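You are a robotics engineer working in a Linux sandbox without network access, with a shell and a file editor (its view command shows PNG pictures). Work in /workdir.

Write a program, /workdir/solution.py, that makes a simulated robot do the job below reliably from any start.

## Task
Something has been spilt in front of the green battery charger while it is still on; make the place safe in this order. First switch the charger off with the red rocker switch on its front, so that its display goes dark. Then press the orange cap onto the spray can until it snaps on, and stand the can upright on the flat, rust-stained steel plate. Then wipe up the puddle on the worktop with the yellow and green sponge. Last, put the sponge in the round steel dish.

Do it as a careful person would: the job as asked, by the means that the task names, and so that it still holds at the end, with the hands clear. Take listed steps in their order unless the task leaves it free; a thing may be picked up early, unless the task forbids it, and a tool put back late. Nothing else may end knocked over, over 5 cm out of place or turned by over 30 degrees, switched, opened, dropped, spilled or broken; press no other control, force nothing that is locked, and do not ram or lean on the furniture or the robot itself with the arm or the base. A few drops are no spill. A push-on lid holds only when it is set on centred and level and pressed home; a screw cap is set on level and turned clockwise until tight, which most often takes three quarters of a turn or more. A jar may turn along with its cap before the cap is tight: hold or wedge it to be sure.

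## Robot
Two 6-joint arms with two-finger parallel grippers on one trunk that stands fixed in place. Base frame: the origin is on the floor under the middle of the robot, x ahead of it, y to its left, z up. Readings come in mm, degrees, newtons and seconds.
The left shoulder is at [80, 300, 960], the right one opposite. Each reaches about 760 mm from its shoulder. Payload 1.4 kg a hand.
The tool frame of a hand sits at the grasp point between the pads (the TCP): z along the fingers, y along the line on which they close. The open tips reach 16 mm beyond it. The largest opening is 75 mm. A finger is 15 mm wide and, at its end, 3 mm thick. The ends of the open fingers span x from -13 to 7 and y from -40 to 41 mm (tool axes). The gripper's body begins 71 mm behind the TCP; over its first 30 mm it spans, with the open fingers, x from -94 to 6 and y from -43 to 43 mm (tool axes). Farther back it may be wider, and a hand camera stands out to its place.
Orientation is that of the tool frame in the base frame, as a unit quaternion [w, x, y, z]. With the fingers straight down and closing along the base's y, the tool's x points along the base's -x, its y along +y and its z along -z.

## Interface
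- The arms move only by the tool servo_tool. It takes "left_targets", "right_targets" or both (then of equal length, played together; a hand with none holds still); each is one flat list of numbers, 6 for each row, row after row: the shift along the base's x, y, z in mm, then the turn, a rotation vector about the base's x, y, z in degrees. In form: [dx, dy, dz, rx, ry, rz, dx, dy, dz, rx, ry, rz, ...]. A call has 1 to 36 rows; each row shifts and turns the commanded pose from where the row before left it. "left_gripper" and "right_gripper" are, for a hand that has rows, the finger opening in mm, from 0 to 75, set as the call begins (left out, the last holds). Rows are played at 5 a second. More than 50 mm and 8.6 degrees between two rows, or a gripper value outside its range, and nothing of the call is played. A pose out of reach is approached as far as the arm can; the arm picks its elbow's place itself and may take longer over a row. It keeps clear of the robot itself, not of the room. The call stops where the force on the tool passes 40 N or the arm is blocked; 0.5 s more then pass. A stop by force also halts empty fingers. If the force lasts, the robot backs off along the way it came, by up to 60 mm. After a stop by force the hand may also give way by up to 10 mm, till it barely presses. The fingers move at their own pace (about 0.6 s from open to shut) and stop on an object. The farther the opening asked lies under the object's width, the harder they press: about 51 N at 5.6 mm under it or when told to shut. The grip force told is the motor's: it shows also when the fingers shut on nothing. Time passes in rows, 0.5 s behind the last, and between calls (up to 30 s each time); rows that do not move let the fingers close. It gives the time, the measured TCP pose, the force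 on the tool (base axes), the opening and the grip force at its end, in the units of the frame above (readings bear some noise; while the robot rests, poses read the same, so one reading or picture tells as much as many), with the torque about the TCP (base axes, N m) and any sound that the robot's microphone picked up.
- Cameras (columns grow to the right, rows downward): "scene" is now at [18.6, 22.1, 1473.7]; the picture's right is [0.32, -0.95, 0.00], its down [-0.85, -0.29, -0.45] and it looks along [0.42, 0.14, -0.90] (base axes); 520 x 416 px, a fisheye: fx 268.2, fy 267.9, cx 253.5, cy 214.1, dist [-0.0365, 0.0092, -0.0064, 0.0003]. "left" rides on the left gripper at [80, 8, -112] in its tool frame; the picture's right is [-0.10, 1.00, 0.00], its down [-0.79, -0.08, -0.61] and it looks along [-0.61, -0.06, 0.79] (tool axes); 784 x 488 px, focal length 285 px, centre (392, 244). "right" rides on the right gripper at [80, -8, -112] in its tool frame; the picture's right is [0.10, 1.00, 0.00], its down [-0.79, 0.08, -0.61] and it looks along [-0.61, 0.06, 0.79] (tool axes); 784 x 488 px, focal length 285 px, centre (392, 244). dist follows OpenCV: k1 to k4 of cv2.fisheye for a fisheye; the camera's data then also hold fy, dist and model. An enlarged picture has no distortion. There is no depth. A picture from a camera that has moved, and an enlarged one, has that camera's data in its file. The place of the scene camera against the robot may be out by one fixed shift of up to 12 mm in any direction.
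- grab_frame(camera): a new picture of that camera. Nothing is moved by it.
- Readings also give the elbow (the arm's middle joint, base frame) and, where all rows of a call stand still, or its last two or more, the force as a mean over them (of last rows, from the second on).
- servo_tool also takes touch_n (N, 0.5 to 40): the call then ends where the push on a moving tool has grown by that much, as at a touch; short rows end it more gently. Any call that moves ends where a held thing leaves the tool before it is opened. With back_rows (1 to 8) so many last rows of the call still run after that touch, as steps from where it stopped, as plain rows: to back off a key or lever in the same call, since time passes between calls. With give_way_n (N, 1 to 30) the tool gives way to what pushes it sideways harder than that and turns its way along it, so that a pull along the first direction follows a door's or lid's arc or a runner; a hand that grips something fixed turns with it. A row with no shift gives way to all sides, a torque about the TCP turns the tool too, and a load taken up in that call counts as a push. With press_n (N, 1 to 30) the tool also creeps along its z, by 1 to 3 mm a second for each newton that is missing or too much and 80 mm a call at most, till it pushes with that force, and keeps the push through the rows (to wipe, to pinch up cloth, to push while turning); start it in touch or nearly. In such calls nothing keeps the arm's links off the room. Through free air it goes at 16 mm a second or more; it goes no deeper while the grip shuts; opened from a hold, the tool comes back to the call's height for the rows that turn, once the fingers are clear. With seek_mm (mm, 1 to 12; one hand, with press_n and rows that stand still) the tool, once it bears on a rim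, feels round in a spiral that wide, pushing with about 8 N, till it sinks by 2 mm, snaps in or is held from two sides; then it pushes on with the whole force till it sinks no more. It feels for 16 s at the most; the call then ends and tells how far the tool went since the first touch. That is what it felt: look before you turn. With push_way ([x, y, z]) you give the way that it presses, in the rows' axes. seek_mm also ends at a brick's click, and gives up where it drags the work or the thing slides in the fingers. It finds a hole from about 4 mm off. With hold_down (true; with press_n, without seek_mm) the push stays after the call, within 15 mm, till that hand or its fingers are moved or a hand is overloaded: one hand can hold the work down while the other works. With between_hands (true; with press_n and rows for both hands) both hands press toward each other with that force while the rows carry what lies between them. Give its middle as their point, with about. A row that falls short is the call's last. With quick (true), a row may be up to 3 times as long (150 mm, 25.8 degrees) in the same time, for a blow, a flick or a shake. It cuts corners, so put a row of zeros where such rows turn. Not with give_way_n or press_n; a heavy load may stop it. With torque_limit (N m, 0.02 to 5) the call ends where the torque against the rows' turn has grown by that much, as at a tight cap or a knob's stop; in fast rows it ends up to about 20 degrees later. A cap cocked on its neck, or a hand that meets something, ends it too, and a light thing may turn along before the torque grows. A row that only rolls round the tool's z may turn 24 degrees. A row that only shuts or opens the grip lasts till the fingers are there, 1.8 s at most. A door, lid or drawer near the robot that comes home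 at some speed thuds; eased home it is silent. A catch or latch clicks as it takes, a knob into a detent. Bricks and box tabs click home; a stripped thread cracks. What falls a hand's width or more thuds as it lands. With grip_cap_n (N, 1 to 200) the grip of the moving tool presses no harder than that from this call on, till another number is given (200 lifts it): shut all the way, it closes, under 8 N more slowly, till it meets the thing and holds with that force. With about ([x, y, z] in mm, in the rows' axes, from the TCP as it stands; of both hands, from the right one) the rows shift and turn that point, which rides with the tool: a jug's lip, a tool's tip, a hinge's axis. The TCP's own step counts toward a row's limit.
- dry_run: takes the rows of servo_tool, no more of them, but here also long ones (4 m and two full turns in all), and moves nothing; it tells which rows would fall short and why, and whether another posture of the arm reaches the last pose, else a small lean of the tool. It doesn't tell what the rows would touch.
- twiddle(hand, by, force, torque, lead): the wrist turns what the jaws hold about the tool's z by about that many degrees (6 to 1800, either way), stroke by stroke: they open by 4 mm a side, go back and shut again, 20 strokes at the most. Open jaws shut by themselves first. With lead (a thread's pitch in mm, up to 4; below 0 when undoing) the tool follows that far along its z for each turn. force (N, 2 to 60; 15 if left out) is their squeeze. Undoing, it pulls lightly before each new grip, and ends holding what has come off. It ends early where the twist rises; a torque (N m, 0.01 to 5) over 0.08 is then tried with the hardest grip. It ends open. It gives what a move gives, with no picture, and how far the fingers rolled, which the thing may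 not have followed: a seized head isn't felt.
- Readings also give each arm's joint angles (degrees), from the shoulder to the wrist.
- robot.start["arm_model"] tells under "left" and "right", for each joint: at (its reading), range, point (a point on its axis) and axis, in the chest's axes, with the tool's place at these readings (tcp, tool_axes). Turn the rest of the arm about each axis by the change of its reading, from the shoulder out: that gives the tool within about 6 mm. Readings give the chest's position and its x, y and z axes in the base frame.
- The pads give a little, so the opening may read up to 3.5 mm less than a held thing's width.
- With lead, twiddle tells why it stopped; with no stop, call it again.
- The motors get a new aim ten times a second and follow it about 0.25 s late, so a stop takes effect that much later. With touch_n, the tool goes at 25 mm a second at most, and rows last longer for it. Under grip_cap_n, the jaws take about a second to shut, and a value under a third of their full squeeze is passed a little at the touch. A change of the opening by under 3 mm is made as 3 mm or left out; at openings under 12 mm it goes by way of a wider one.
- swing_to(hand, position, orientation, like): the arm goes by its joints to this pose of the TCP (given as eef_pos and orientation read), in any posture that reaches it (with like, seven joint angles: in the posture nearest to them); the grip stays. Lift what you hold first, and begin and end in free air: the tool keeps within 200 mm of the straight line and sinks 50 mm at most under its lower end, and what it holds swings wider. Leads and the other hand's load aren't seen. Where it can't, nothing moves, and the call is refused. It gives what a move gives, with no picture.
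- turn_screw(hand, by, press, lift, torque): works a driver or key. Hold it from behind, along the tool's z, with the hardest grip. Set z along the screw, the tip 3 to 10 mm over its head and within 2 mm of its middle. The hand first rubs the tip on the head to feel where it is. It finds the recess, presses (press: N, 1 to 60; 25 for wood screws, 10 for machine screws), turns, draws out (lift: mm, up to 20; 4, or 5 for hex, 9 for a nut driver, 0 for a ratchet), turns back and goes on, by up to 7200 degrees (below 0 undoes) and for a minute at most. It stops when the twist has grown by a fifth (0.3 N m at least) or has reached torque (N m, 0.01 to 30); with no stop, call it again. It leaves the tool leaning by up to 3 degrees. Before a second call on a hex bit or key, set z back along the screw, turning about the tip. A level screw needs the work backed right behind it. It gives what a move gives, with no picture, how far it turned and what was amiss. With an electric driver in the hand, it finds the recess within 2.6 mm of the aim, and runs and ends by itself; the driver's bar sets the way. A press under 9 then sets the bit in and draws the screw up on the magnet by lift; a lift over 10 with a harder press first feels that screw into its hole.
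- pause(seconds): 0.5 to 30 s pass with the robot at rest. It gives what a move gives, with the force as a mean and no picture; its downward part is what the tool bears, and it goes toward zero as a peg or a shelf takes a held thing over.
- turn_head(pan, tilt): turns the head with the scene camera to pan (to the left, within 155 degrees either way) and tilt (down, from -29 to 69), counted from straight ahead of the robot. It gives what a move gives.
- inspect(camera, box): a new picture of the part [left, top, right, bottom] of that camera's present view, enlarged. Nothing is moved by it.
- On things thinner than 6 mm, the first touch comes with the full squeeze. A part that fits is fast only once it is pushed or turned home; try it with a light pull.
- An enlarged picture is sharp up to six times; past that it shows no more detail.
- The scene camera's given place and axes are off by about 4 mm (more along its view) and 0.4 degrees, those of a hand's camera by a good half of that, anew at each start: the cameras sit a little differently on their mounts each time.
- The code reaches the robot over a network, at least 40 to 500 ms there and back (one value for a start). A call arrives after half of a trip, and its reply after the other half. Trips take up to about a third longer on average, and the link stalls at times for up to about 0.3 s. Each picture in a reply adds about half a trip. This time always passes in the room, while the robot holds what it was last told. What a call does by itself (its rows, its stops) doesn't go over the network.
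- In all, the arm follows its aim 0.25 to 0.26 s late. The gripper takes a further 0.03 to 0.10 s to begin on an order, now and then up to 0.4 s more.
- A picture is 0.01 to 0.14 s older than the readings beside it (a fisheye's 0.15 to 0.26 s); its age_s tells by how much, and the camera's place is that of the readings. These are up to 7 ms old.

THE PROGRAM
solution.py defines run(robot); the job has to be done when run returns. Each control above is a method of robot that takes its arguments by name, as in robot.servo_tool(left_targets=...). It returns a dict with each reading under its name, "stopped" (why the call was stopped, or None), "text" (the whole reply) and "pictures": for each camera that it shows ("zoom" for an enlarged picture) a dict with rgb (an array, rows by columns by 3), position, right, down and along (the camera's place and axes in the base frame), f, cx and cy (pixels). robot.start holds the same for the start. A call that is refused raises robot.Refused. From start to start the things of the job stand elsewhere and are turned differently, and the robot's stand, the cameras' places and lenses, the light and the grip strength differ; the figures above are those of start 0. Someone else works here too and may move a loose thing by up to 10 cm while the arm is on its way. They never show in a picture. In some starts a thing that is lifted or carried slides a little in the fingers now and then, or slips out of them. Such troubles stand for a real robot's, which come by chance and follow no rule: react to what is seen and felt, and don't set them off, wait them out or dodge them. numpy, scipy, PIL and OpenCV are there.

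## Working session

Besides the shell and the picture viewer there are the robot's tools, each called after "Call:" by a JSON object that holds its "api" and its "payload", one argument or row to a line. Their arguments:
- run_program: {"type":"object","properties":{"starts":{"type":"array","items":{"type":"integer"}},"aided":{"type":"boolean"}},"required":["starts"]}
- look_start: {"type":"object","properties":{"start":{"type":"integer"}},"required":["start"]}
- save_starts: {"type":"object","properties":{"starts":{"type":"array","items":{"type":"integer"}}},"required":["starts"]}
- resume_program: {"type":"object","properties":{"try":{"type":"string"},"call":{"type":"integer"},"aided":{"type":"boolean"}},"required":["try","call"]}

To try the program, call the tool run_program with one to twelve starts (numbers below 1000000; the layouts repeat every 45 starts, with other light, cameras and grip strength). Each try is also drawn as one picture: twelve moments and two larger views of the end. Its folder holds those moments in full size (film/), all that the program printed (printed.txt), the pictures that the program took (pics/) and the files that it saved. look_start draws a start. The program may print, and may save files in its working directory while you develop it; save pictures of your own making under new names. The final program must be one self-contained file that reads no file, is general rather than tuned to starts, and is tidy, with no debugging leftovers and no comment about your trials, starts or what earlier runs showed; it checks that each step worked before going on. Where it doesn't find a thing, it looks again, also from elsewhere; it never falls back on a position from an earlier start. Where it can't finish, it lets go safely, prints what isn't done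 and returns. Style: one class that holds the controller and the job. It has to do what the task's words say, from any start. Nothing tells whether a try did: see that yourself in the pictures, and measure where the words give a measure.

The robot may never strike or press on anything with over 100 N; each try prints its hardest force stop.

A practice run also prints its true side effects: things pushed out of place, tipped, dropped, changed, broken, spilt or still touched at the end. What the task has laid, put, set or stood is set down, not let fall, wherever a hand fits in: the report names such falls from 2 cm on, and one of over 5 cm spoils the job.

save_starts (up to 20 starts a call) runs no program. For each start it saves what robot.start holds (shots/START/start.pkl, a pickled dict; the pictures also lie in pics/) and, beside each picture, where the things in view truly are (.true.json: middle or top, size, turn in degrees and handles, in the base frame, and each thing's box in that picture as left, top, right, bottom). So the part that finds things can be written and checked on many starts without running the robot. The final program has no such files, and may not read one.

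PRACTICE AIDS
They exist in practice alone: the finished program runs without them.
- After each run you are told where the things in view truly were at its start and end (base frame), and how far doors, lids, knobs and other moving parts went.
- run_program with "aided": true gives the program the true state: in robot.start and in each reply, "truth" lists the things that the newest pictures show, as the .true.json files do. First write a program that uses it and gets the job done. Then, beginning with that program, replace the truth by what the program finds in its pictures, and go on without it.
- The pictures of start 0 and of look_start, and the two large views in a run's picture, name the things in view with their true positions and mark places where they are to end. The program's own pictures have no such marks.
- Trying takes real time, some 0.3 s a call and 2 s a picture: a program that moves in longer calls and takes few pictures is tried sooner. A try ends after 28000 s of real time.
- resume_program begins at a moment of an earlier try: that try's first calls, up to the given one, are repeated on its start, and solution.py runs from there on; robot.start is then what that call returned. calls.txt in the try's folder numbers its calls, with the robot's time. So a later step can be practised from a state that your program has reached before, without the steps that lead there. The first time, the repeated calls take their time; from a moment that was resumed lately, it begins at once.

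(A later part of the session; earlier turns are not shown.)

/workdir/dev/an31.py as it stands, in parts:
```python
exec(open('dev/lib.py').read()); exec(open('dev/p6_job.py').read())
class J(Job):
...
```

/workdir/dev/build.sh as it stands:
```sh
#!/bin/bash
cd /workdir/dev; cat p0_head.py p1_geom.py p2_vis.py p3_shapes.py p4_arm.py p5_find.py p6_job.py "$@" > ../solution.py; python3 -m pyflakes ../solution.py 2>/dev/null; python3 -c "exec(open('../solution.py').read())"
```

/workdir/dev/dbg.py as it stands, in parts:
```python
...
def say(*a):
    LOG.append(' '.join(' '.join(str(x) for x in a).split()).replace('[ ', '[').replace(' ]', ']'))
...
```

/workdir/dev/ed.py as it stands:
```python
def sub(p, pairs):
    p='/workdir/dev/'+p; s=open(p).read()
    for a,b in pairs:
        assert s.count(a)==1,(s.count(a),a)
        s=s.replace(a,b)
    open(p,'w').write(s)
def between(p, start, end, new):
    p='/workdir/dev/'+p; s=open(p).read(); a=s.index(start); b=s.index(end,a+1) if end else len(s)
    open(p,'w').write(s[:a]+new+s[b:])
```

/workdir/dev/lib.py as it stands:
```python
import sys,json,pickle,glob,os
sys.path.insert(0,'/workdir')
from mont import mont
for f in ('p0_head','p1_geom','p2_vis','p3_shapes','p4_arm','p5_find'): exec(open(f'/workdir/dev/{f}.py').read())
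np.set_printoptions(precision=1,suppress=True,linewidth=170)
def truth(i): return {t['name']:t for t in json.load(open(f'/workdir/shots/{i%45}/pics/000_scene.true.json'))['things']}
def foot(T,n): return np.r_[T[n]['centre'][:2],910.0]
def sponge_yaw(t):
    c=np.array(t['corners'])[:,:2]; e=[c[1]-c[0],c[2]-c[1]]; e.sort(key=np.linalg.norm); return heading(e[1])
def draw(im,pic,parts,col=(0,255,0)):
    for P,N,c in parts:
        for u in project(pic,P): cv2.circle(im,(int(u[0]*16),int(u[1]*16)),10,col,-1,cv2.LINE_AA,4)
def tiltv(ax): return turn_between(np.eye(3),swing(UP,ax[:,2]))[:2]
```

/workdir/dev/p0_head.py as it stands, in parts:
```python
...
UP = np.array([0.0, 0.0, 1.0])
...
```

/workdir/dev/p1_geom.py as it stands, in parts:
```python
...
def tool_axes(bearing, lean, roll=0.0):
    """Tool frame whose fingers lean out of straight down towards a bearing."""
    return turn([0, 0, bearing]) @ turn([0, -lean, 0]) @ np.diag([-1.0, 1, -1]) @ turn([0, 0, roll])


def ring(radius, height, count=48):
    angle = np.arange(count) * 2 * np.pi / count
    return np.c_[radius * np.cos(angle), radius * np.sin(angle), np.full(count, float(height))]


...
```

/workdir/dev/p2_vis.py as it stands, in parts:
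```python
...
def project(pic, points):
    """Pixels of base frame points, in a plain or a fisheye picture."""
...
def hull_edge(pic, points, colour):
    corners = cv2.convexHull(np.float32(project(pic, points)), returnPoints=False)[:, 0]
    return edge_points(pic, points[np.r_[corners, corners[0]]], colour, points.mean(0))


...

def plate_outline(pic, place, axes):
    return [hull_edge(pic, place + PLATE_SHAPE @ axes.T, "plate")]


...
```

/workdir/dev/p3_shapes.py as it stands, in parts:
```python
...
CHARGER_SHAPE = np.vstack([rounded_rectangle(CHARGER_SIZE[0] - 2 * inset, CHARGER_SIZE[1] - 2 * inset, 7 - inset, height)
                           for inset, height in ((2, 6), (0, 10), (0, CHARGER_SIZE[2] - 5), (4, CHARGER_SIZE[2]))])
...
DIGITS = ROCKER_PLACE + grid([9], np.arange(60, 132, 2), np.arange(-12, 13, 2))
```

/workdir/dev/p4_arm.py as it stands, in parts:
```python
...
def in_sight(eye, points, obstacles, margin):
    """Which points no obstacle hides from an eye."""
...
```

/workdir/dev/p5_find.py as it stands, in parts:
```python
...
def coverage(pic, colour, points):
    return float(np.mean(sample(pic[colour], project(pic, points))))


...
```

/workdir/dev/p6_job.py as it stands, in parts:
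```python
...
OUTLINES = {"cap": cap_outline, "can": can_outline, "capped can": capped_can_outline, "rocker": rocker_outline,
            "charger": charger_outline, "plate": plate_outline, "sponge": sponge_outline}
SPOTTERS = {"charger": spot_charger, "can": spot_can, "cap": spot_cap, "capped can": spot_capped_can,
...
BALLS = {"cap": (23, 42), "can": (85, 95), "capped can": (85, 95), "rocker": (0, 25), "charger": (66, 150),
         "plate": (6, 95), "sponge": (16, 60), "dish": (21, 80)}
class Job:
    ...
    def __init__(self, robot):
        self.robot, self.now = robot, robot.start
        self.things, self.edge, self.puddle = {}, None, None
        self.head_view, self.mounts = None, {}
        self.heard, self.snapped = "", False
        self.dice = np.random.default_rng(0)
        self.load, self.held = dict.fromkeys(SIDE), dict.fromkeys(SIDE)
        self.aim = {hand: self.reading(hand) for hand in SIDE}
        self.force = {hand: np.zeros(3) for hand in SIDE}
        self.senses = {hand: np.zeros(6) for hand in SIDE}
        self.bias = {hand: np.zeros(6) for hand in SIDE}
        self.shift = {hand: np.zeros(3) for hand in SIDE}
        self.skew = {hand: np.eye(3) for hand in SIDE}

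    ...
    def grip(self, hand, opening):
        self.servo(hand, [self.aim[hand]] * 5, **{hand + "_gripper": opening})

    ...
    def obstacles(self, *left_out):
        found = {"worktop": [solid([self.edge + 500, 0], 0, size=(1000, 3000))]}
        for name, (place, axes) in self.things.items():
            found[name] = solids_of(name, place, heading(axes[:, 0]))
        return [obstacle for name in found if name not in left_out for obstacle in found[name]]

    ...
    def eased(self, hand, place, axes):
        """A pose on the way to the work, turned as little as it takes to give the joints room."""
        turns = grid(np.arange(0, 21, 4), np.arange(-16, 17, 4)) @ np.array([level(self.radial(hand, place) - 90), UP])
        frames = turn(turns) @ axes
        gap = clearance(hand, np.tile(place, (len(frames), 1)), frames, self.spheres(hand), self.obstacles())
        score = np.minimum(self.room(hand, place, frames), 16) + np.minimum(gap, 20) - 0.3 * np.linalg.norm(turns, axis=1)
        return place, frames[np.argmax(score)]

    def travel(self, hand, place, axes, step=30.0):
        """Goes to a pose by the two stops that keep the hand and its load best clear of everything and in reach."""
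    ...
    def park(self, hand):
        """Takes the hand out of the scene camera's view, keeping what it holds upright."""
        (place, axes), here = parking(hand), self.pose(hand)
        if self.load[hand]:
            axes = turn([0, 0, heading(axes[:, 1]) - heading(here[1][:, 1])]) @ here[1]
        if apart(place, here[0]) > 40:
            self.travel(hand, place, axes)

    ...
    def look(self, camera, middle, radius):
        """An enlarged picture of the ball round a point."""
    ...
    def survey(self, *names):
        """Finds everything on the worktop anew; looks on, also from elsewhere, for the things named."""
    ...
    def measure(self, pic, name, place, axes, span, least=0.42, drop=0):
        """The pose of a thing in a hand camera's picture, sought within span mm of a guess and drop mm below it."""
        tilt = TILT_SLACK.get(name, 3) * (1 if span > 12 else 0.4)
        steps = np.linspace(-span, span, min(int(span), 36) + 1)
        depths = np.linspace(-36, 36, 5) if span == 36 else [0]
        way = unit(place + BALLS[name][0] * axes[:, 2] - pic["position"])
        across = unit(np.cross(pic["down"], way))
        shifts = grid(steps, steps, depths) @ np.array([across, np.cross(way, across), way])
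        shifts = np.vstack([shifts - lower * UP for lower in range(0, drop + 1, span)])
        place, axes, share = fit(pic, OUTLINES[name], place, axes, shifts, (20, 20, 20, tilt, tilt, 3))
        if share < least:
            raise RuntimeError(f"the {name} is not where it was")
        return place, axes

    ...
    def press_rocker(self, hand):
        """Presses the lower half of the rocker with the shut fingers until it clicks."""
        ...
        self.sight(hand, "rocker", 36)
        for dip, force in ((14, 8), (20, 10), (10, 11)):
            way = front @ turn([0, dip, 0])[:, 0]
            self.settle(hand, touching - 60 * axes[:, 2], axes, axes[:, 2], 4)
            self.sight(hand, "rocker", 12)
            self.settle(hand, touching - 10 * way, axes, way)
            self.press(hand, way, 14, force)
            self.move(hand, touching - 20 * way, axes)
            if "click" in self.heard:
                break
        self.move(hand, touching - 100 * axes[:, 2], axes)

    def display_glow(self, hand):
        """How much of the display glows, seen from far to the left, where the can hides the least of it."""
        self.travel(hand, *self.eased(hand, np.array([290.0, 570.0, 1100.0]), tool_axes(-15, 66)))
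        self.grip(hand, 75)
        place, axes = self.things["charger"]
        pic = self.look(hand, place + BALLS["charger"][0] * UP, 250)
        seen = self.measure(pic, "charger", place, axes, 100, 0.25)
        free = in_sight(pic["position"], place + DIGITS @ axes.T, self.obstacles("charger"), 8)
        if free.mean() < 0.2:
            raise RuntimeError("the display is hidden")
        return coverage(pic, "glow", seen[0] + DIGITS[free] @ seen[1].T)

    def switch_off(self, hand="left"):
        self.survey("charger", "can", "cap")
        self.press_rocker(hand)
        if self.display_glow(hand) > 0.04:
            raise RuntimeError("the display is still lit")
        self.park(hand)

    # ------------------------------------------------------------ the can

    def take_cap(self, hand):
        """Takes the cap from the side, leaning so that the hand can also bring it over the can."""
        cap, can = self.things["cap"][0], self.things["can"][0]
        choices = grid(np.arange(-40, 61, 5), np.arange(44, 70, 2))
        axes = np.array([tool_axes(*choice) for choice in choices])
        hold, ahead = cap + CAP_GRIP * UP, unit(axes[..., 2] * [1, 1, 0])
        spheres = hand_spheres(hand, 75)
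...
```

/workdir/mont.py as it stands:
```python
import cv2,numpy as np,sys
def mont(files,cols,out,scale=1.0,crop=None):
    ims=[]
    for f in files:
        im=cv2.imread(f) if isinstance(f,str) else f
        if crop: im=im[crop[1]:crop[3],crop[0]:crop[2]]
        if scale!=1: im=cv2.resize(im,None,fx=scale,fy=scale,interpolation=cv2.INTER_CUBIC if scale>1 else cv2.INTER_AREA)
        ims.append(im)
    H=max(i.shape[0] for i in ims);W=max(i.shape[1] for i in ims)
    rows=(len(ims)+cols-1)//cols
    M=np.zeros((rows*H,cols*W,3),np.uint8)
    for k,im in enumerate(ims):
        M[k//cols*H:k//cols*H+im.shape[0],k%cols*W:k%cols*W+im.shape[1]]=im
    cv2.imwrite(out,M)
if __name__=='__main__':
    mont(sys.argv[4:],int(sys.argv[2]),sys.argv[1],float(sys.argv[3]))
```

View /workdir/v/m1.png

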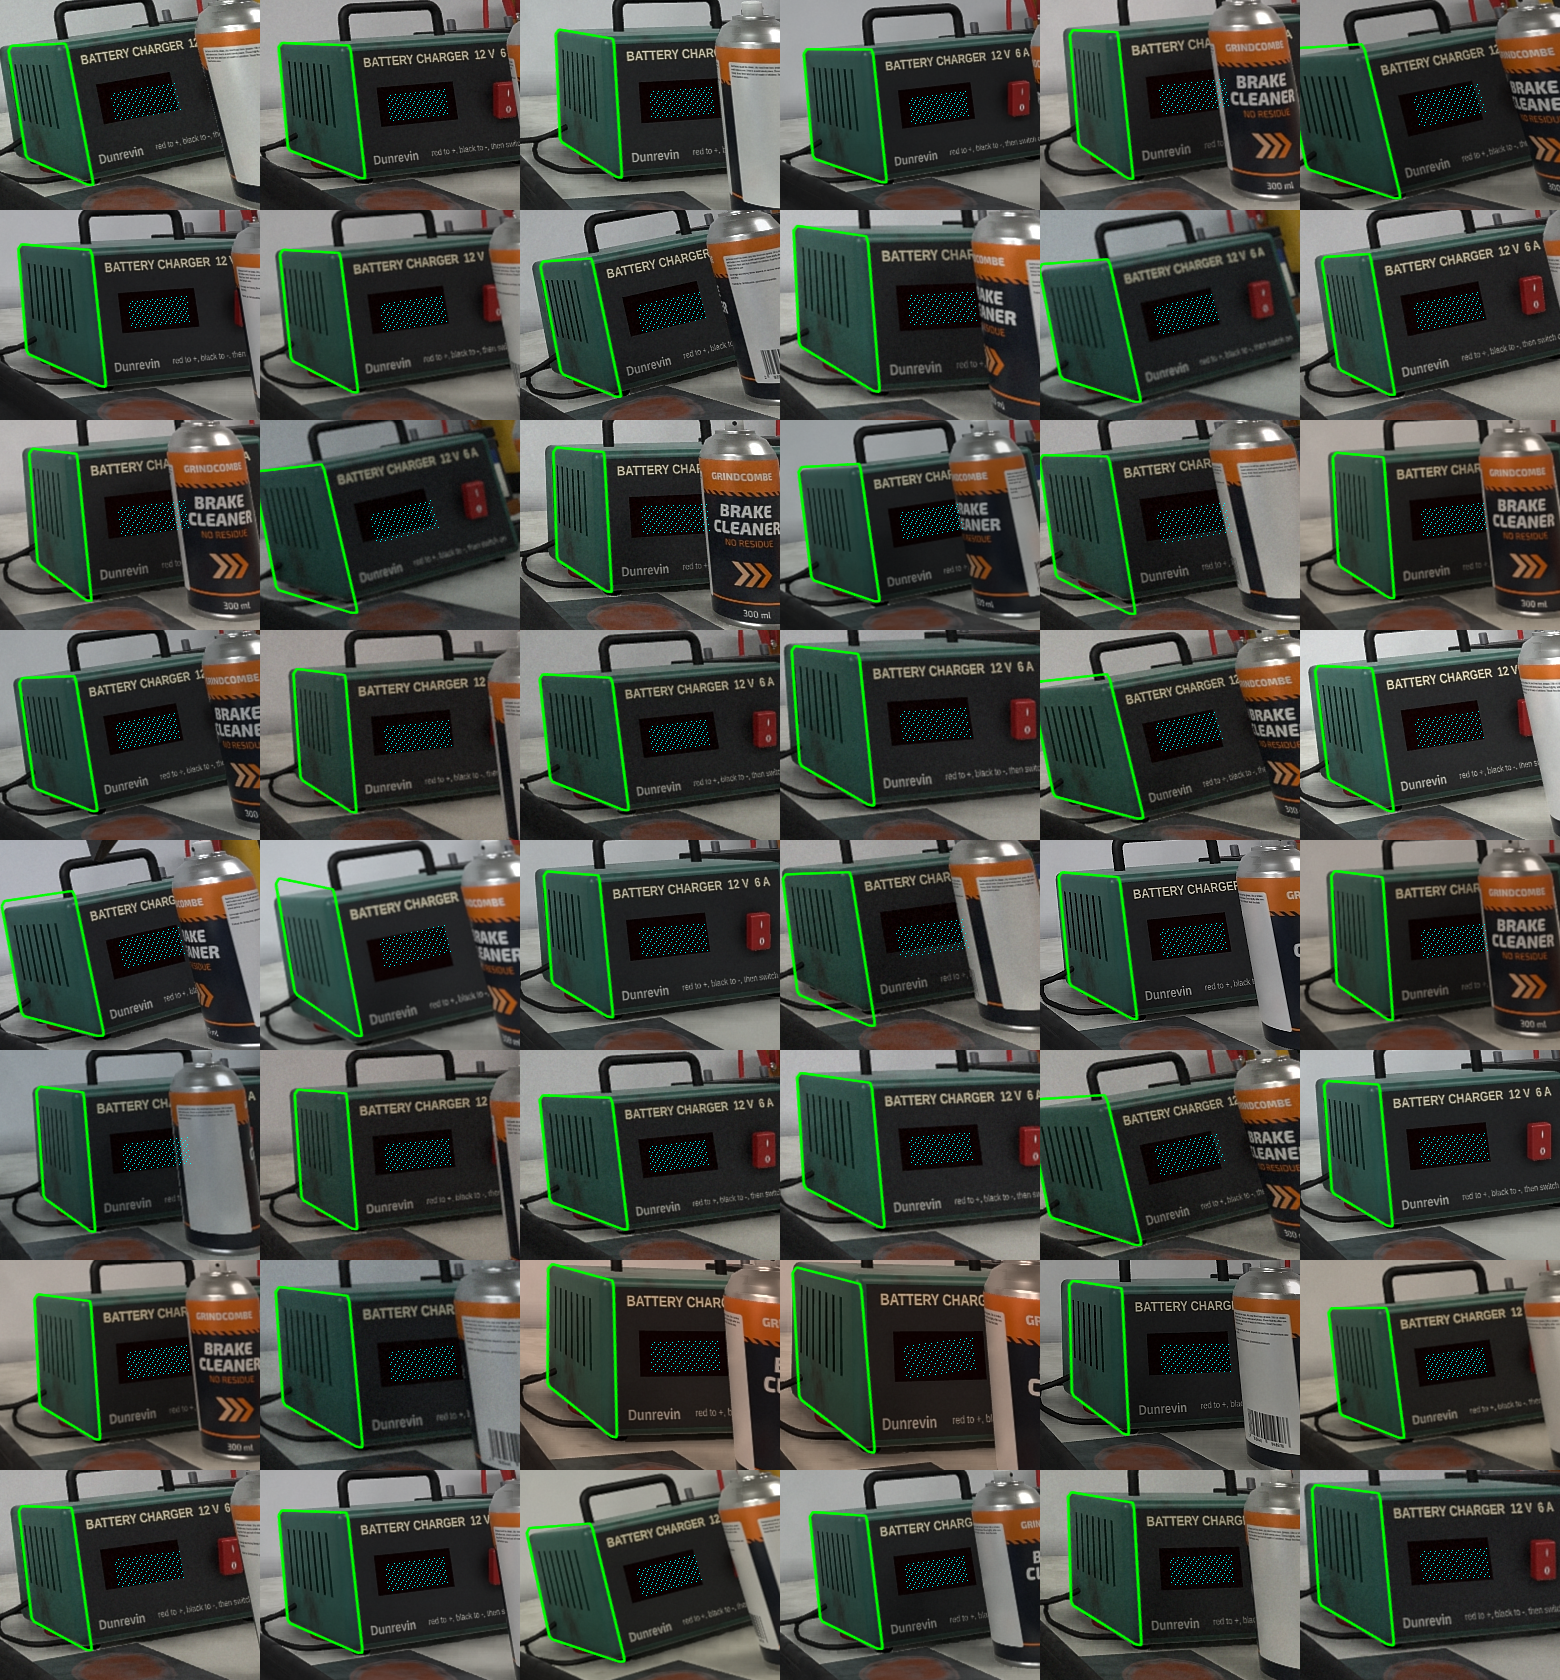

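```bash
cd /workdir; python3 - <<'EOF'
exec(open('dev/ed.py').read())
sub('p6_job.py',[("depths = np.linspace(-36, 36, 5) if span == 36 else [0]","depths = steps[::9] if 20 < span < 50 else [0]"),
('"charger": charger_outline, "plate": plate_outline, "sponge": sponge_outline}','"charger": charger_side_outline, "sponge": sponge_outline}'),
('self.heard, self.snapped = "", False','self.heard, self.clicked, self.snapped = "", False, False'),
('''            if "click" in self.heard:
                break
''','''            self.clicked = "click" in self.heard
            if self.clicked:
                break
'''),
])
between('p6_job.py','    def display_glow(self, hand):','    # ------------------------------------------------------------ the can','''    def display_lit(self, hand):
        """Whether the display glows, seen from far to the left; if the can hides it even so, the click has to tell."""
        self.travel(hand, *self.eased(hand, np.array([290.0, 570.0, 1100.0]), tool_axes(-15, 66)))
        self.grip(hand, 75)
        place, axes = self.things["charger"]
        pic = self.look(hand, place + BALLS["charger"][0] * UP, 250)
        seen = self.measure(pic, "charger", place, axes, 100, 0.3)
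        free = in_sight(pic["position"], place + DIGITS @ axes.T, self.obstacles("charger"), 8)
        if free.mean() < 0.2:
            return not self.clicked
        return coverage(pic, "glow", seen[0] + DIGITS[free] @ seen[1].T) > 0.04

    def switch_off(self, hand="left"):
        self.survey("charger", "can", "cap")
        if not self.clicked:
            self.press_rocker(hand)
        if self.display_lit(hand):
            self.clicked = False
            raise RuntimeError("the display is still lit")
        self.park(hand)

''')
sub('p2_vis.py',[('''def plate_outline(''','''def charger_side_outline(pic, place, axes):
    return [hull_edge(pic, place + CHARGER_SHAPE[CHARGER_SHAPE[:, 1] > 100] @ axes.T, "teal")]


def plate_outline(''')])
sub('dbg.py',[('''    def display_glow(self, hand):
        g = super().display_glow(hand); say('GLOW', g); return g''','''    def display_lit(self, hand):
        g = super().display_lit(hand); say('GLOW', g); return g''')])
EOF
grep -n "display_glow" dev/*.py | grep -v old; grep -n "SURVEY\|TROUBLE\|WET\|sponge\|scrub" runs/032_start31/log.txt | sed -n 5,70p | cut -c1-190; ls runs/032_start31/*.pkl | tail -22 | xargs -n1 basename | tr '\n' ' '
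```

```text
dev/sim.py:64:    def display_glow(s,h):
dev/sim.py:66:        try: super().display_glow(h)
94:SURVEY sc39 456.0 sponge [524.2 -226.9] 180; charger [751.1 238.3] -2; capped can [582.9 369.5] 0; plate [569.4 366.1] -0; dish [610.5 -374.5] 0;
96:SURVEY sc42 456.0 sponge [524.2 -226.9] -0; charger [751.1 238.3] -2; capped can [582.9 369.6] 0; plate [569.4 366.2] -0; dish [610.5 -374.5] 0;
97:WET sc43 (1436, array([547.5, -121.]), array([606. , -50.5]))
98:t156 grasp_sponge/grip n5 [0. 0. 0.] > [237.6 -523.1 1112.3] op75 g0
99:t161 grasp_sponge/travel n15 [257.7 298.3 -109.6] > [495.2 -227.6 1001.9] op75 g0 SETTLE x1 w9 miss [ 1.4 0.9 -0.3 -0.1 0.5 0.3] bias [0. 0. 0.]
100:fit44_sponge grasp_sponge/sight d [5.5 14. 18.1] rot [3.1 -3.6 -0.1] share 0.98 shift [ -0.8 -9.9 -15.4] skew [-3.1 3.6 0. ]
101:t163 take_sponge/grasp_sponge n6 [24.7 8.1 -32.7] > [522.8 -227.3 961.6] op75 g0 SETTLE x1 w4 miss [ 1.4 0.4 -1.5 -0.2 0.  0.2] bias [0. 0. 0.]
102:fit45_sponge grasp_sponge/sight d [-0.3 -2.3 0.1] rot [-0.2 -0. -0.5] share 0.83 shift [ -0.5 -7.7 -15.5] skew [-2.9 3.6 0. ]
103:t165 take_sponge/grasp_sponge n4 [-0.1 -3.8 0.2] > [522.4 -227.2 958.2] op75 g0
104:t166 take_sponge/grasp_sponge n5 [1.7 0.2 1.7] > [524.3 -226.6 962.8] op75 g0
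105:t168 take_sponge/grasp_sponge n4 [-0.1 -0.4 -2.4] > [524.1 -227.5 961.1] op75 g0 SETTLE x3 w1.8 miss [ 0.1 0.7 -1.  0.2 0.  0.2] bias [ 1.6 0.1 -0.8]
106:fit46_sponge grasp_sponge/sight d [0.1 0.6 0.1] rot [-0.1 -0.1 0.] share 0.83 shift [ -0.5 -8.5 -15.6] skew [-2.8 3.7 0. ]
107:t169 take_sponge/grasp_sponge n5 [-0.5 1.5 -27.8] > [524. -227.4 932.3] op75 g0
110:t173 take_sponge/grasp_sponge n3 [5. 0.5 34.1] > [527.4 -226.9 947.5] op33 g9
111:t175 scrub/travel n3 [8.7 7.3 12.9] > [535.8 -220.7 973.] op33 g9 SETTLE x1 w9 miss [ 0.9 0.4 -0.9 0.2 -0.1 0.1] bias [ 1.6 0.1 -0.8]
112:t177 scrub/travel n6 [57.9 40.4 -2.4] > [594.4 -176.5 971.9] op33 g9 SETTLE x1 w9 miss [-0.2 -1.3 1.5 0.7 -0.6 0.1] bias [ 1.6 0.1 -0.8]
113:t178 scrub/travel n2 [-1.4 19.2 -16.2] > [594.1 -159.9 960.3] op33 g9 SETTLE x1 w9 miss [ 0.6 -2.1 0.8 0.6 -0.6 -0.2] bias [ 1.6 0.1 -0.8]
114:t201 wipe/scrub n105 [33.3 10. 16.6] > [625. -147.6 956.] op33 g9
115:t203 scrub/travel n6 [-9.1 -79.2 25.4] > [619.6 -228. 986.1] op33 g9
116:t204 scrub/travel n2 [1.9 0.9 9.6] > [621. -227.3 997.3] op33 g9 SETTLE x2 w9 miss [-1.1 -0.1 -1.2 -0.1 -0.2 0. ] bias [1.9 0.7 8.2]
117:WET sc50 None
118:STEP stow_sponge
120:t207 stow_sponge/travel n3 [0.4 -28.5 30.6] > [621.1 -253.5 1021.6] op33 g9 SETTLE x1 w9 miss [-0.9 -0.8 1.4 -0.2 -0.1 -0. ] bias [1.9 0.7 8.2]
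121:t209 stow_sponge/travel n8 [-6.2 -120.3 -1.5] > [615.1 -374.1 1024.3] op33 g9 SETTLE x1 w9 miss [-0.9 -0.6 -0.2 -0.8 0. -0.2] bias [1.9 0.7 8.2]
122:t210 stow_sponge/travel n3 [-0. 1. -31.3] > [614.3 -373.8 993.7] op33 g9 SETTLE x1 w9 miss [-0.1 -0.9 0.4 -0.6 -0.2 -0.1] bias [1.9 0.7 8.2]
123:t212 stow_sponge/set_down n5 [0.3 0.2 -41.5] > [619. -373.6 975.8] op33 g9
124:t213 stow_sponge/set_down n4 [-4.5 -1. -14.1] > [619.4 -374.9 972.4] op33 g9
125:t215 stow_sponge/set_down n4 [-4.8 0.5 -11.] > [619.5 -373.4 969.8] op33 g9
126:t216 stow_sponge/set_down n4 [-4.9 -1.8 -3.] > [618.4 -373.2 965.8] op33 g9 SETTLE x4 w3.5 miss [-4.2 -1.5 -5.7 0.2 2.7 -0.6] bias [-15.7 -2.5 -20. ]
133:SURVEY sc55 456.0 charger [750.9 238.2] -2; capped can [583. 369.6] 0; plate [567.2 368.1] -0; sponge [610.9 -359.4] 176; dish [595.5 -484.] 0;
134:TROUBLE stow_sponge RuntimeError('the sponge is not in the dish')
138:STEP stow_sponge
139:SURVEY sc58 456.0 charger [751.4 238.5] -2; capped can [583. 369.6] 0; plate [569.4 366.1] -0; sponge [610.9 -359.4] 176; dish [595.5 -484.] 0;
140:t247 grasp_sponge/grip n5 [0. 0. 0.] > [237.3 -512. 1124.1] op75 g0
141:t251 grasp_sponge/travel n14 [309.1 157.2 -120.9] > [542.7 -356.4 1002.1] op75 g0 SETTLE x1 w9 miss [ 1.4 2.4 0.1 -0.1 0.3 -0. ] bias [-1.4 -0.2 0.2]
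142:fit59_sponge grasp_sponge/sight d [5.8 9.1 21.7] rot [1.4 -4.4 -0.5] share 0.89 shift [ -0.2 -7.3 -16.2] skew [-1.4 4.4 0. ]
143:t253 take_sponge/grasp_sponge n6 [23.5 5.6 -32.4] > [568.6 -358.1 959.7] op75 g0 SETTLE x1 w4 miss [ 2.7 2.3 0.5 -0.1 0.1 0. ] bias [-1.4 -0.2 0.2]
144:fit60_sponge grasp_sponge/sight d [0.2 0.9 0.1] rot [0.1 -0.2 0.5] share 0.84 shift [ -0.2 -8.1 -16.2] skew [-1.5 4.5 -0. ]
145:t255 take_sponge/grasp_sponge n5 [0. 0.9 -0.] > [569.9 -356.4 959.6] op75 g0 SETTLE x1 w1.8 miss [ 1.4 0.3 0.6 -0. -0.1 0. ] bias [-1.4 -0.2 0.2]
146:fit61_sponge grasp_sponge/sight d [-0. -0.2 0.1] rot [-0. -0. -0.] share 0.86 shift [ -0.2 -7.9 -16.3] skew [-1.5 4.5 -0. ]
147:t256 take_sponge/grasp_sponge n5 [-0.4 -0.3 -27.8] > [568.8 -356.3 931.5] op75 g0
149:t259 take_sponge/grasp_sponge n3 [-0.4 -0.2 30.1] > [566.5 -355.4 944.] op44 g4
150:t261 stow_sponge/take_sponge n6 [5.8 28.9 -15.7] > [574.8 -326.2 945.9] op44 g4 SETTLE x1 w4 miss [ 1.9 0.1 0.8 0.1 -0.4 0.2] bias [-1.4 -0.2 0.2]
151:t263 take_sponge/set_down n4 [-0.1 0.3 -5.] > [573.4 -327.2 940.1] op44 g4
152:t264 take_sponge/set_down n5 [3. 0.9 1.4] > [577.3 -326.6 942.9] op44 g4 SETTLE x2 w3.5 miss [-0.6 0.6 -1.2 -0.  0.  0.1] bias [1.6 0.9 1.7]
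157:SURVEY sc65 456.0 charger [751.1 238.3] -2; capped can [582.9 369.5] 0; plate [569.4 366.2] -0; sponge [621.2 -330.8] 175; dish [595.5 -484.] 0;
158:t282 grasp_sponge/grip n5 [0. 0. 0.] > [242.3 -520. 1108.7] op74 g0
159:t286 grasp_sponge/travel n15 [358.4 192.5 -110.8] > [597.3 -329.2 1004.8] op74 g0 SETTLE x1 w9 miss [-3.6 0.9 -3.2 0.1 0.6 0.1] bias [1.6 0.9 1.7]
160:fit66_sponge grasp_sponge/sight d [-1. 1.8 1.1] rot [0.6 -0. -0.] share 0.88 shift [ 0.8 -8.7 -17.4] skew [-2.1 4.6 -0. ]
161:t288 take_sponge/grasp_sponge n6 [22.9 -2.6 -47.3] > [621.2 -330.3 962.6] op74 g0 SETTLE x1 w4 miss [-0.1 -0.5 -2.6 0.1 0.5 -0.1] bias [1.6 0.9 1.7]
162:fit67_sponge grasp_sponge/sight d [0.5 -1.8 -0.8] rot [-0.3 0.4 -0.3] share 0.84 shift [ -0.1 -7.2 -16.5] skew [-1.8 4.1 -0. ]
163:t290 take_sponge/grasp_sponge n4 [0.8 -3.2 -0.8] > [621.4 -329.6 962.1] op74 g0
164:t291 take_sponge/grasp_sponge n4 [-0.3 -1.8 -1.8] > [622.4 -330.9 962.] op74 g0
165:t293 take_sponge/grasp_sponge n4 [-1.2 -0.1 -0.4] > [621.1 -331.6 959.9] op74 g0 SETTLE x3 w1.8 miss [ 0.  0.8 0.2 0.1 -0. -0. ] bias [ 0.2 -0.1 -1.8]
166:fit68_sponge grasp_sponge/sight d [0.2 -2.1 0.1] rot [-0.1 -0. -0.3] share 0.78 shift [ -0.2 -5.2 -16.7] skew [-1.6 4.2 -0. ]
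167:t294 take_sponge/grasp_sponge n5 [-0.2 -2.4 -29.1] > [620.6 -330.5 930.4] op74 g0
169:t298 take_sponge/grasp_sponge n3 [4. 0. 32.7] > [622.1 -331.6 943.2] op33 g9
171:t300 stow_sponge/travel n6 [-13.5 -30.4 73.3] > [611.6 -361.7 1016.3] op33 g10
172:t302 stow_sponge/travel n2 [2.3 1.8 10.4] > [611.7 -360.9 1024.5] op33 g10 SETTLE x2 w9 miss [ 0.2 0.5 2.1 -0. -0.4 0.1] bias [0.4 1. 7.4]
173:t304 stow_sponge/travel n8 [-13. -127.1 -26.8] > [595.8 -488.3 1012.8] op33 g10 SETTLE x1 w9 miss [ 2.6 0.9 -4.5 0.1 0.5 0.3] bias [0.4 1. 7.4]
174:t305 stow_sponge/travel n3 [-1. 5.6 -21.2] > [596.6 -486.5 996.3] op33 g10 SETTLE x1 w9 miss [ 1.8 2. -5.  0.3 0.6 0. ] bias [0.4 1. 7.4]
175:t307 stow_sponge/set_down n6 [-0.5 0.2 -34.] > [597.5 -484. 964.] op33 g10
176:t308 stow_sponge/set_down n4 [0.7 -0.5 -6.] > [598.6 -484.6 958.] op33 g9 SETTLE x2 w3.5 miss [-0.2 0.1 -0.7 0.2 -0.2 -0. ] bias [1.2 0.6 1.4]
181:SURVEY sc74 456.0 charger [751.1 238.3] -2; capped can [583. 369.6] 0; plate [569.4 366.2] -0; sponge [614.5 -498.7] 162; dish [594. -482.5] 0;
sc37.pkl sc38.pkl sc39.pkl sc40.pkl sc41.pkl sc42.pkl sc43.pkl sc50.pkl sc51.pkl sc53.pkl sc54.pkl sc55.pkl sc56.pkl sc57.pkl sc58.pkl sc63.pkl sc64.pkl sc65.pkl sc70.pkl sc72.pkl sc73.pkl sc74.pkl 
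```

```bash
cd /workdir; python3 - <<'EOF'
exec(open('dev/lib.py').read())
ims=[]
for t in ['sc42','sc43','sc50','sc51']:
    pic=pickle.load(open(f'runs/032_start31/{t}.pkl','rb')); im=pic['rgb'][...,::-1].copy()
    for u in project(pic,np.array([610.5,-374.5,910])+ring(74,42)): cv2.circle(im,tuple(np.int32(u)),1,(0,255,0),-1)
    ims.append(cv2.resize(im,(520,416)))
for t in ['held47','held48','held49','held52']:
    try: pic=pickle.load(open(f'runs/032_start31/{t}.pkl','rb'))[0]
    except OSError: continue
    im=pic['rgb'][...,::-1].copy()
    for u in project(pic,np.array([610.5,-374.5,910])+ring(74,42)): cv2.circle(im,tuple(np.int32(np.clip(u,-1e4,1e4))),2,(0,255,0),-1)
    ims.append(cv2.resize(im[::-1,::-1],(520,324)))
mont(ims[:4],4,'v/m1.png',0.8); mont(ims[4:],4,'v/m2.png',0.8)
a,b=cv2.imread('v/m1.png'),cv2.imread('v/m2.png'); w=max(a.shape[1],b.shape[1])
cv2.imwrite('v/m1.png',np.vstack([np.pad(x,((0,0),(0,w-x.shape[1]),(0,0))) for x in (a,b)]))
EOF
```

```text
(no output)
```

View /workdir/v/m1.png

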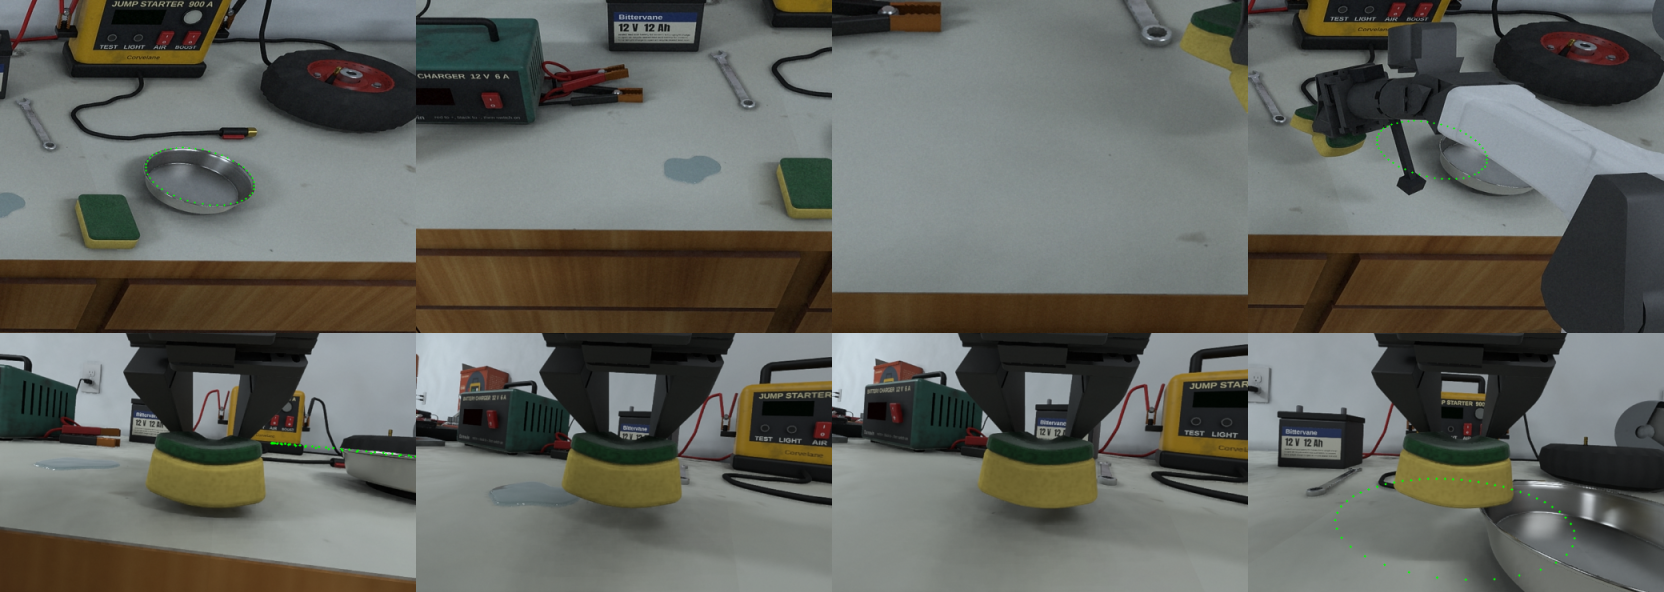

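```bash
cd /workdir; sed -i 's/display_glow/display_lit/g' dev/sim.py; sed -n '/STEP wipe/,/WET.*None/p' runs/033_start35/log.txt | cut -c1-200 | head -70
```

```text
STEP wipe
SURVEY sc44 500.0 sponge [534.5 -128.1] 98; charger [779.1 277.] 0; capped can [598.3 404.1] -0; plate [606.4 401.2] -0; dish [577.5 -281.5] 0;
WET sc45 (1306, array([591., -70.]), array([646.5, -1.]))
t153 grasp_sponge/grip n5 [0. 0. 0.] > [235.6 -524.1 1110.7] op75 g0
t158 grasp_sponge/travel n21 [287.2 379.4 -99.4] > [523.8 -146.9 1015.9] op75 g0 SETTLE x1 w9 miss [ 6.2 1.9 -1.5 0.6 -0.1 -0. ] bias [0. 0. 0.]
fit46_sponge grasp_sponge/sight d [6.8 -1.4 2.] rot [-0.8 1.3 -0.1] share 0.98 shift [-9.1 -0. -2.7] skew [ 0.8 -1.3 0. ]
t160 take_sponge/grasp_sponge n6 [13.3 17.9 -43.9] > [528. -125.8 958.7] op75 g0
t162 take_sponge/grasp_sponge n5 [5.1 -0.3 6.5] > [531.7 -126. 961.2] op75 g0
t163 take_sponge/grasp_sponge n5 [1.6 -0.3 3.8] > [533.2 -124.9 971.9] op75 g0
t165 take_sponge/grasp_sponge n4 [0.3 -1.8 -6.4] > [534.3 -126.7 962.9] op75 g0 SETTLE x4 w4 miss [-1.1 1.  2.4 0.2 -0.2 -0. ] bias [ 5.9 -0.4 3.8]
fit47_sponge grasp_sponge/sight d [2. -2.3 0.7] rot [-0. -0.3 -0.5] share 0.99 shift [-10.8  2.2 -3.3] skew [ 0.9 -1. -0. ]
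t167 take_sponge/grasp_sponge n5 [1.7 -3.1 0.6] > [533.8 -128. 957.3] op75 g0
t168 take_sponge/grasp_sponge n5 [-1.1 3.4 7.4] > [532.6 -125.8 964.4] op75 g0 SETTLE x2 w1.8 miss [ 0.6 -0.  1.  0.3 -0.1 0.1] bias [ 5.4 1.6 11. ]
fit48_sponge grasp_sponge/sight d [-0. 2.6 1.6] rot [0.1 -0.3 0.2] share 0.99 shift [-10.5 -0.2 -4.9] skew [ 0.8 -0.7 -0. ]
t170 take_sponge/grasp_sponge n5 [-1. 4.1 -26.3] > [534.9 -125. 943.5] op75 g0
TROUBLE wipe RuntimeError('the fingers do not get round the sponge')
STEP regroup
t172 regroup/grip n5 [0. 0. 0.] > [241.7 518.8 1113.4] op75 g0
t173 regroup/grip n5 [0. 0. 0.] > [534.7 -124.9 943.4] op75 g0
t176 park/travel n6 [-47.6 -15.8 145.8] > [488. -137.5 1086.5] op75 g0 SETTLE x1 w9 miss [-0.3 -1.9 -6.8 -0.1 0.4 0.1] bias [ 5.4 1.6 11. ]
t180 park/travel n20 [-245.9 -381.7 26.2] > [240.6 -518.2 1117.6] op75 g0 SETTLE x1 w9 miss [-0.6 -1.8 -7.6 -1.7 1.1 -0.3] bias [ 5.4 1.6 11. ]
STEP wipe
SURVEY sc51 500.0 sponge [534.5 -128.1] 98; charger [779. 276.9] 0; capped can [598.3 404.1] -0; plate [606.4 401.3] -0; dish [577.5 -281.5] 0;
t188 grasp_sponge/grip n5 [0. 0. 0.] > [251. -518.2 1123.] op75 g0
t193 grasp_sponge/travel n21 [279.8 373.2 -100.7] > [530.1 -151.4 1029.4] op75 g0
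t194 grasp_sponge/travel n2 [2.1 0.6 -15.5] > [532.2 -150.6 1018.5] op75 g0 SETTLE x2 w9 miss [-1.3 -0.3 -2.1 -0.1 0.5 -0. ] bias [ 6.1 2. -0.7]
fit52_sponge grasp_sponge/sight d [7. -1.3 1.6] rot [-0.8 1.1 -0.1] share 1.00 shift [-9. -0.1 -2.1] skew [ 0.8 -1.1 0. ]
t196 take_sponge/grasp_sponge n6 [11.5 17.9 -40.7] > [535.9 -129.8 960.4] op75 g0
t198 take_sponge/grasp_sponge n5 [-1.6 -2.2 6.3] > [534. -131.7 967.8] op75 g0 SETTLE x2 w4 miss [-0.1 0.1 -0.4 0.1 0.2 0.2] bias [4.3 0.4 5.6]
fit53_sponge grasp_sponge/sight d [1.1 -1.1 1.] rot [0. 0.1 -0.1] share 0.99 shift [-10.2  1.  -3.1] skew [ 0.8 -1.2 0. ]
t200 take_sponge/grasp_sponge n4 [1.5 -1.5 1.2] > [535.4 -130.6 968.2] op75 g0
t201 take_sponge/grasp_sponge n4 [-1.3 -1. -0.6] > [532.2 -132.2 964.7] op75 g0
t203 take_sponge/grasp_sponge n5 [1.2 0.6 2.4] > [533.4 -131.8 966.8] op75 g0 SETTLE x3 w1.8 miss [ 0.4 0.2 0.6 -0. -0.4 0.1] bias [4.3 0. 7.4]
fit54_sponge grasp_sponge/sight d [0.4 -1.4 0.2] rot [0.1 0.1 -0.1] share 0.99 shift [-10.7  2.4 -3.3] skew [ 0.7 -1.3 0. ]
t205 take_sponge/grasp_sponge n5 [0.7 -2.3 -27.9] > [534.9 -130.7 940.3] op75 g0
t206 take_up/grip n5 [0. 0. 0.] > [534.5 -130.3 941.5] op45 g4
t208 take_sponge/grasp_sponge n3 [-0.2 1.1 19.] > [533.6 -130.1 969.2] op44 g4
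t215 wipe/take_sponge n35 [35.5 4.7 -1.5] > [570. -127.1 963.2] op44 g4
t217 wipe/take_sponge n4 [-0.2 -1.2 -6.] > [569.7 -127.7 951.2] op44 g3
t218 wipe/take_sponge n5 [0.1 -0.3 4.6] > [570.1 -127.3 954.5] op44 g3 SETTLE x3 w4 miss [-0.3 -0.9 2.  0.3 -0.4 -0. ] bias [ 4.2 -1.3 6.1]
t220 take_sponge/set_down n4 [0.1 -0.2 -5.1] > [569.6 -128.4 948.7] op44 g3 SETTLE x1 w3.5 miss [ 0.2 0.2 2.8 0.1 -0.4 -0. ] bias [ 4.2 -1.3 6.1]
t226 set_down/press n26 [-0.2 -0.3 -12.8] > [569.7 -128.4 944.7] op44 g4
t228 release/grip n5 [0. 0. 0.] > [569.5 -128. 944.8] op74 g0
SHORT ["right hand out of reach, approached as far as the arm can: row 5 (row 5: the arm can't take that pose from this posture; short by 19.0 mm and 1.0 degrees)"]
t229 set_down/release n5 [-1.9 -0.2 59.8] > [567.5 -129.4 984.6] op74 g0
TROUBLE wipe RuntimeError('the right arm does not reach so far')
STEP regroup
t231 regroup/grip n5 [0. 0. 0.] > [260.3 535.3 1117.3] op75 g0
t232 regroup/grip n5 [0. 0. 0.] > [566.7 -129.6 982.2] op74 g0
t237 park/travel n19 [-328.3 -393.1 133.7] > [235.8 -521.3 1115.1] op74 g0 SETTLE x1 w9 miss [ 4.2 1.3 -5.1 0.1 1.2 -0.3] bias [ 4.2 -1.3 6.1]
STEP wipe
SURVEY sc58 500.0 sponge [574.2 -133.2] 7; charger [779.1 277.] 0; capped can [598.3 404.1] -0; plate [606.5 401.3] -0; dish [579. -281.5] 0;
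t242 grasp_sponge/grip n5 [0. 0. 0.] > [246.6 -523.8 1118.7] op74 g0
t247 grasp_sponge/travel n18 [284.4 388. -117.2] > [529. -139.7 1005.2] op74 g0 SETTLE x1 w9 miss [ 4.  1.2 -3.6 -0.2 0.4 -0.1] bias [ 4.2 -1.3 6.1]
fit59_sponge grasp_sponge/sight d [5.7 1.6 -1.6] rot [-0.5 1.2 -0.5] share 0.97 shift [-7.8 -2.4 0.4] skew [ 0.5 -1.2 0. ]
t249 take_sponge/grasp_sponge n7 [32.7 1.6 -48.6] > [557.4 -134.8 965.] op74 g0
t250 take_sponge/grasp_sponge n4 [2.7 -0.7 -4.4] > [561.7 -135.2 959.8] op74 g0 SETTLE x2 w4 miss [-1.4 0.4 0.2 0.  0.2 -0. ] bias [ 6.8 -1.3 1.6]
fit60_sponge grasp_sponge/sight d [0.4 -2.1 -0.2] rot [-0.2 -0. -0.7] share 0.83 shift [-8.1 -0.5 0.6] skew [ 0.7 -1.2 -0. ]
t252 take_sponge/grasp_sponge n4 [0.3 -2. 0.6] > [561.3 -137.3 958.7] op74 g0
t254 take_sponge/grasp_sponge n5 [-1.4 4. 1.2] > [560.1 -134.8 960.5] op74 g0 SETTLE x2 w1.8 miss [ 0.2 0.1 -0.5 0.1 -0.1 -0. ] bias [5.9 1. 2.8]
fit61_sponge grasp_sponge/sight d [-0.5 2.7 0.1] rot [0. -0. 0.3] share 0.83 shift [-7.6 -3.2 0.6] skew [ 0.7 -1.2 -0. ]
t256 take_sponge/grasp_sponge n5 [-1.3 3.8 -28.7] > [561.6 -133.6 932.9] op74 g0
t257 take_up/grip n5 [0. 0. 0.] > [564.1 -132.6 934.5] op34 g9
t258 take_sponge/grasp_sponge n3 [4.9 2.7 33.5] > [564.3 -131.2 947.4] op34 g8
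t260 scrub/travel n4 [7.9 9.5 28.1] > [572.3 -122.6 990.1] op34 g8 SETTLE x1 w9 miss [ 0.1 -0.9 -3.2 -0.1 0.4 -0. ] bias [5.9 1. 2.8]
t262 scrub/travel n5 [51.9 9. -25.] > [621. -108.4 967.] op34 g7 SETTLE x1 w9 miss [ 2.4 -3.2 -1.7 0.3 0. -0. ] bias [5.9 1. 2.8]
t263 scrub/travel n2 [6.1 -1.5 -3.3] > [627.2 -112.1 965.3] op34 g7 SETTLE x1 w9 miss [-0.5 -1.8 -5.8 0.1 0.7 0.2] bias [5.9 1. 2.8]
t286 wipe/scrub n105 [26.4 12.9 2.2] > [655.1 -97.8 963.3] op34 g7
t288 scrub/travel n3 [4.2 -16.2 30.7] > [661.4 -115. 999.7] op34 g7 SETTLE x1 w9 miss [-0.7 -1.1 -4.4 0.1 0.6 -0.1] bias [5.9 1. 2.8]
t289 scrub/travel n5 [-7. -62.5 3.9] > [652.9 -176.5 988.6] op34 g8 SETTLE x1 w9 miss [ 0.4 -2.3 5.9 0.4 -0.6 -0.1] bias [5.9 1. 2.8]
```

```bash
cd /workdir; ls runs/033_start37/ | grep -v "fit\|sc[0-9]\|held"; python3 - <<'EOF'
import re,glob,numpy as np
np.set_printoptions(precision=0,suppress=True)
for d in sorted(glob.glob('runs/03[23]_start*')):
    L=open(d+'/log.txt').read().split('\n')
    try:
        i=L.index('STEP stand_can'); j=L.index('STEP wipe')
    except ValueError: continue
    S=[l for l in L[i:j] if l.startswith('SURVEY')]
    g=lambda l,n: np.array([float(x) for x in re.search(n+r' \[([^\]]*)\]',l)[1].split()])
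    c0,p0,c1,p1=g(S[0],'capped can'),g(S[0],'plate'),g(S[-1],'capped can'),g(S[-1],'plate')
    c1=c1+(np.array([18,0])-c1)*12/563
    reg=[l for l in L[i:j] if 'skew' in l][-1]
    print(d[5:],'way',p0-c0,'off',c1-p0,'plate2',p1-p0,reg[reg.find('shift'):])
EOF
```

```text
calls.txt
film
film.png
log.txt
pics
printed.txt
puddle.pkl
solution.py
032_start24 way [ 42. 136.] off [-4.  0.] plate2 [0. 0.] shift [ 4.8 -1.3 1.1] skew [-0.9 -0.5 -0. ]
032_start26 way [-49. 126.] off [-8.  3.] plate2 [0. 0.] shift [-2.5 1.  7.1] skew [ 4. -2.5 -0. ]
032_start29 way [-10. 149.] off [ 5. -1.] plate2 [-5.  3.] shift [ 16.3  2.6 -12.2] skew [ 1.9 3.7 -0. ]
032_start31 way [ 71. 130.] off [-3. -8.] plate2 [-4. -3.] shift [ -2.4  1.4 -16.2] skew [ 1.9 3.8 -0.1]
032_start33 way [-30. 132.] off [1. 4.] plate2 [-0. -0.] shift [ 7.4 7.4 11. ] skew [-1.4 -1.5 0. ]
032_start34 way [  1. 120.] off [-0.  2.] plate2 [-0.  0.] shift [ 5.5 -5.1 1.9] skew [-1.9 -0.2 -0. ]
032_start35 way [-40. 130.] off [ 1. -5.] plate2 [0. 0.] shift [-18.6 -16.5 -4.2] skew [-1. 1. 0.]
032_start40 way [-33. 118.] off [-2. -4.] plate2 [-0.  0.] shift [-5.5 -3.8 -9.1] skew [ 0.6 1.6 -0. ]
032_start43 way [ 64. 108.] off [ 1. -1.] plate2 [-1.  7.] shift [ 7.  11.5 -17.1] skew [ 3.2 3.3 -0.1]
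032_start51 way [ 75. 145.] off [-2. -8.] plate2 [-0.  0.] shift [ 2.9 -2.3 -6.5] skew [ 2.1 1.6 -0. ]
032_start63 way [-12. 149.] off [-1.  6.] plate2 [-0.  0.] shift [ 4.1 -7.6 6.4] skew [ 0.9 -2.2 -0. ]
033_start31 way [ 71. 131.] off [ 2. -5.] plate2 [-4. -3.] shift [ -1.3  1.1 -16. ] skew [ 1.7 3.7 -0.1]
033_start35 way [-40. 130.] off [-20.  -6.] plate2 [-0. -0.] shift [-18.8 -16.8 -4.3] skew [-1.2 1. -0. ]
033_start36 way [-19. 106.] off [-15. -17.] plate2 [2. 4.] shift [ -0.3 -6.5 -11.6] skew [ 0.5 3.4 -0. ]
033_start37 way [-29. 110.] off [-17. -15.] plate2 [2. 3.] shift [ -9.4  9.8 -13.3] skew [-3.7 4.4 -0. ]
033_start38 way [-15. 139.] off [-4. -7.] plate2 [-0.  0.] shift [ -2.7  6.2 -11.9] skew [-0.9 3.2 -0. ]
033_start42 way [ 42. 123.] off [-1. -2.] plate2 [-3.  0.] shift [8. 3.2 2.2] skew [ 0. -1.3 -0. ]
033_start44 way [ 65. 118.] off [3. 6.] plate2 [-0.  0.] shift [ 0.1 -8.6 -4.3] skew [1.3 0.4 0. ]
033_start45 way [ 22. 113.] off [-1. -4.] plate2 [-0.  4.] shift [-13.1 -2.  0.4] skew [-1.6 -0.8 0. ]
033_start46 way [-18. 140.] off [-0.  2.] plate2 [4. 4.] shift [-12.4 -5.  11.1] skew [ 2.3 -3.5 -0. ]
033_start47 way [-26. 143.] off [3. 2.] plate2 [-0. -0.] shift [ 2.5 8.7 -1.6] skew [-0.  0.1 -0. ]
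033_start53 way [-17. 131.] off [ 3. -3.] plate2 [-4.  1.] shift [ -4.9 -8.9 -10.4] skew [-2.2 3. -0. ]
033_start56 way [ 73. 115.] off [-10.  -7.] plate2 [-2.  0.] shift [ 2.7  3.3 -13.4] skew [ 0.4 3.5 -0.1]
```

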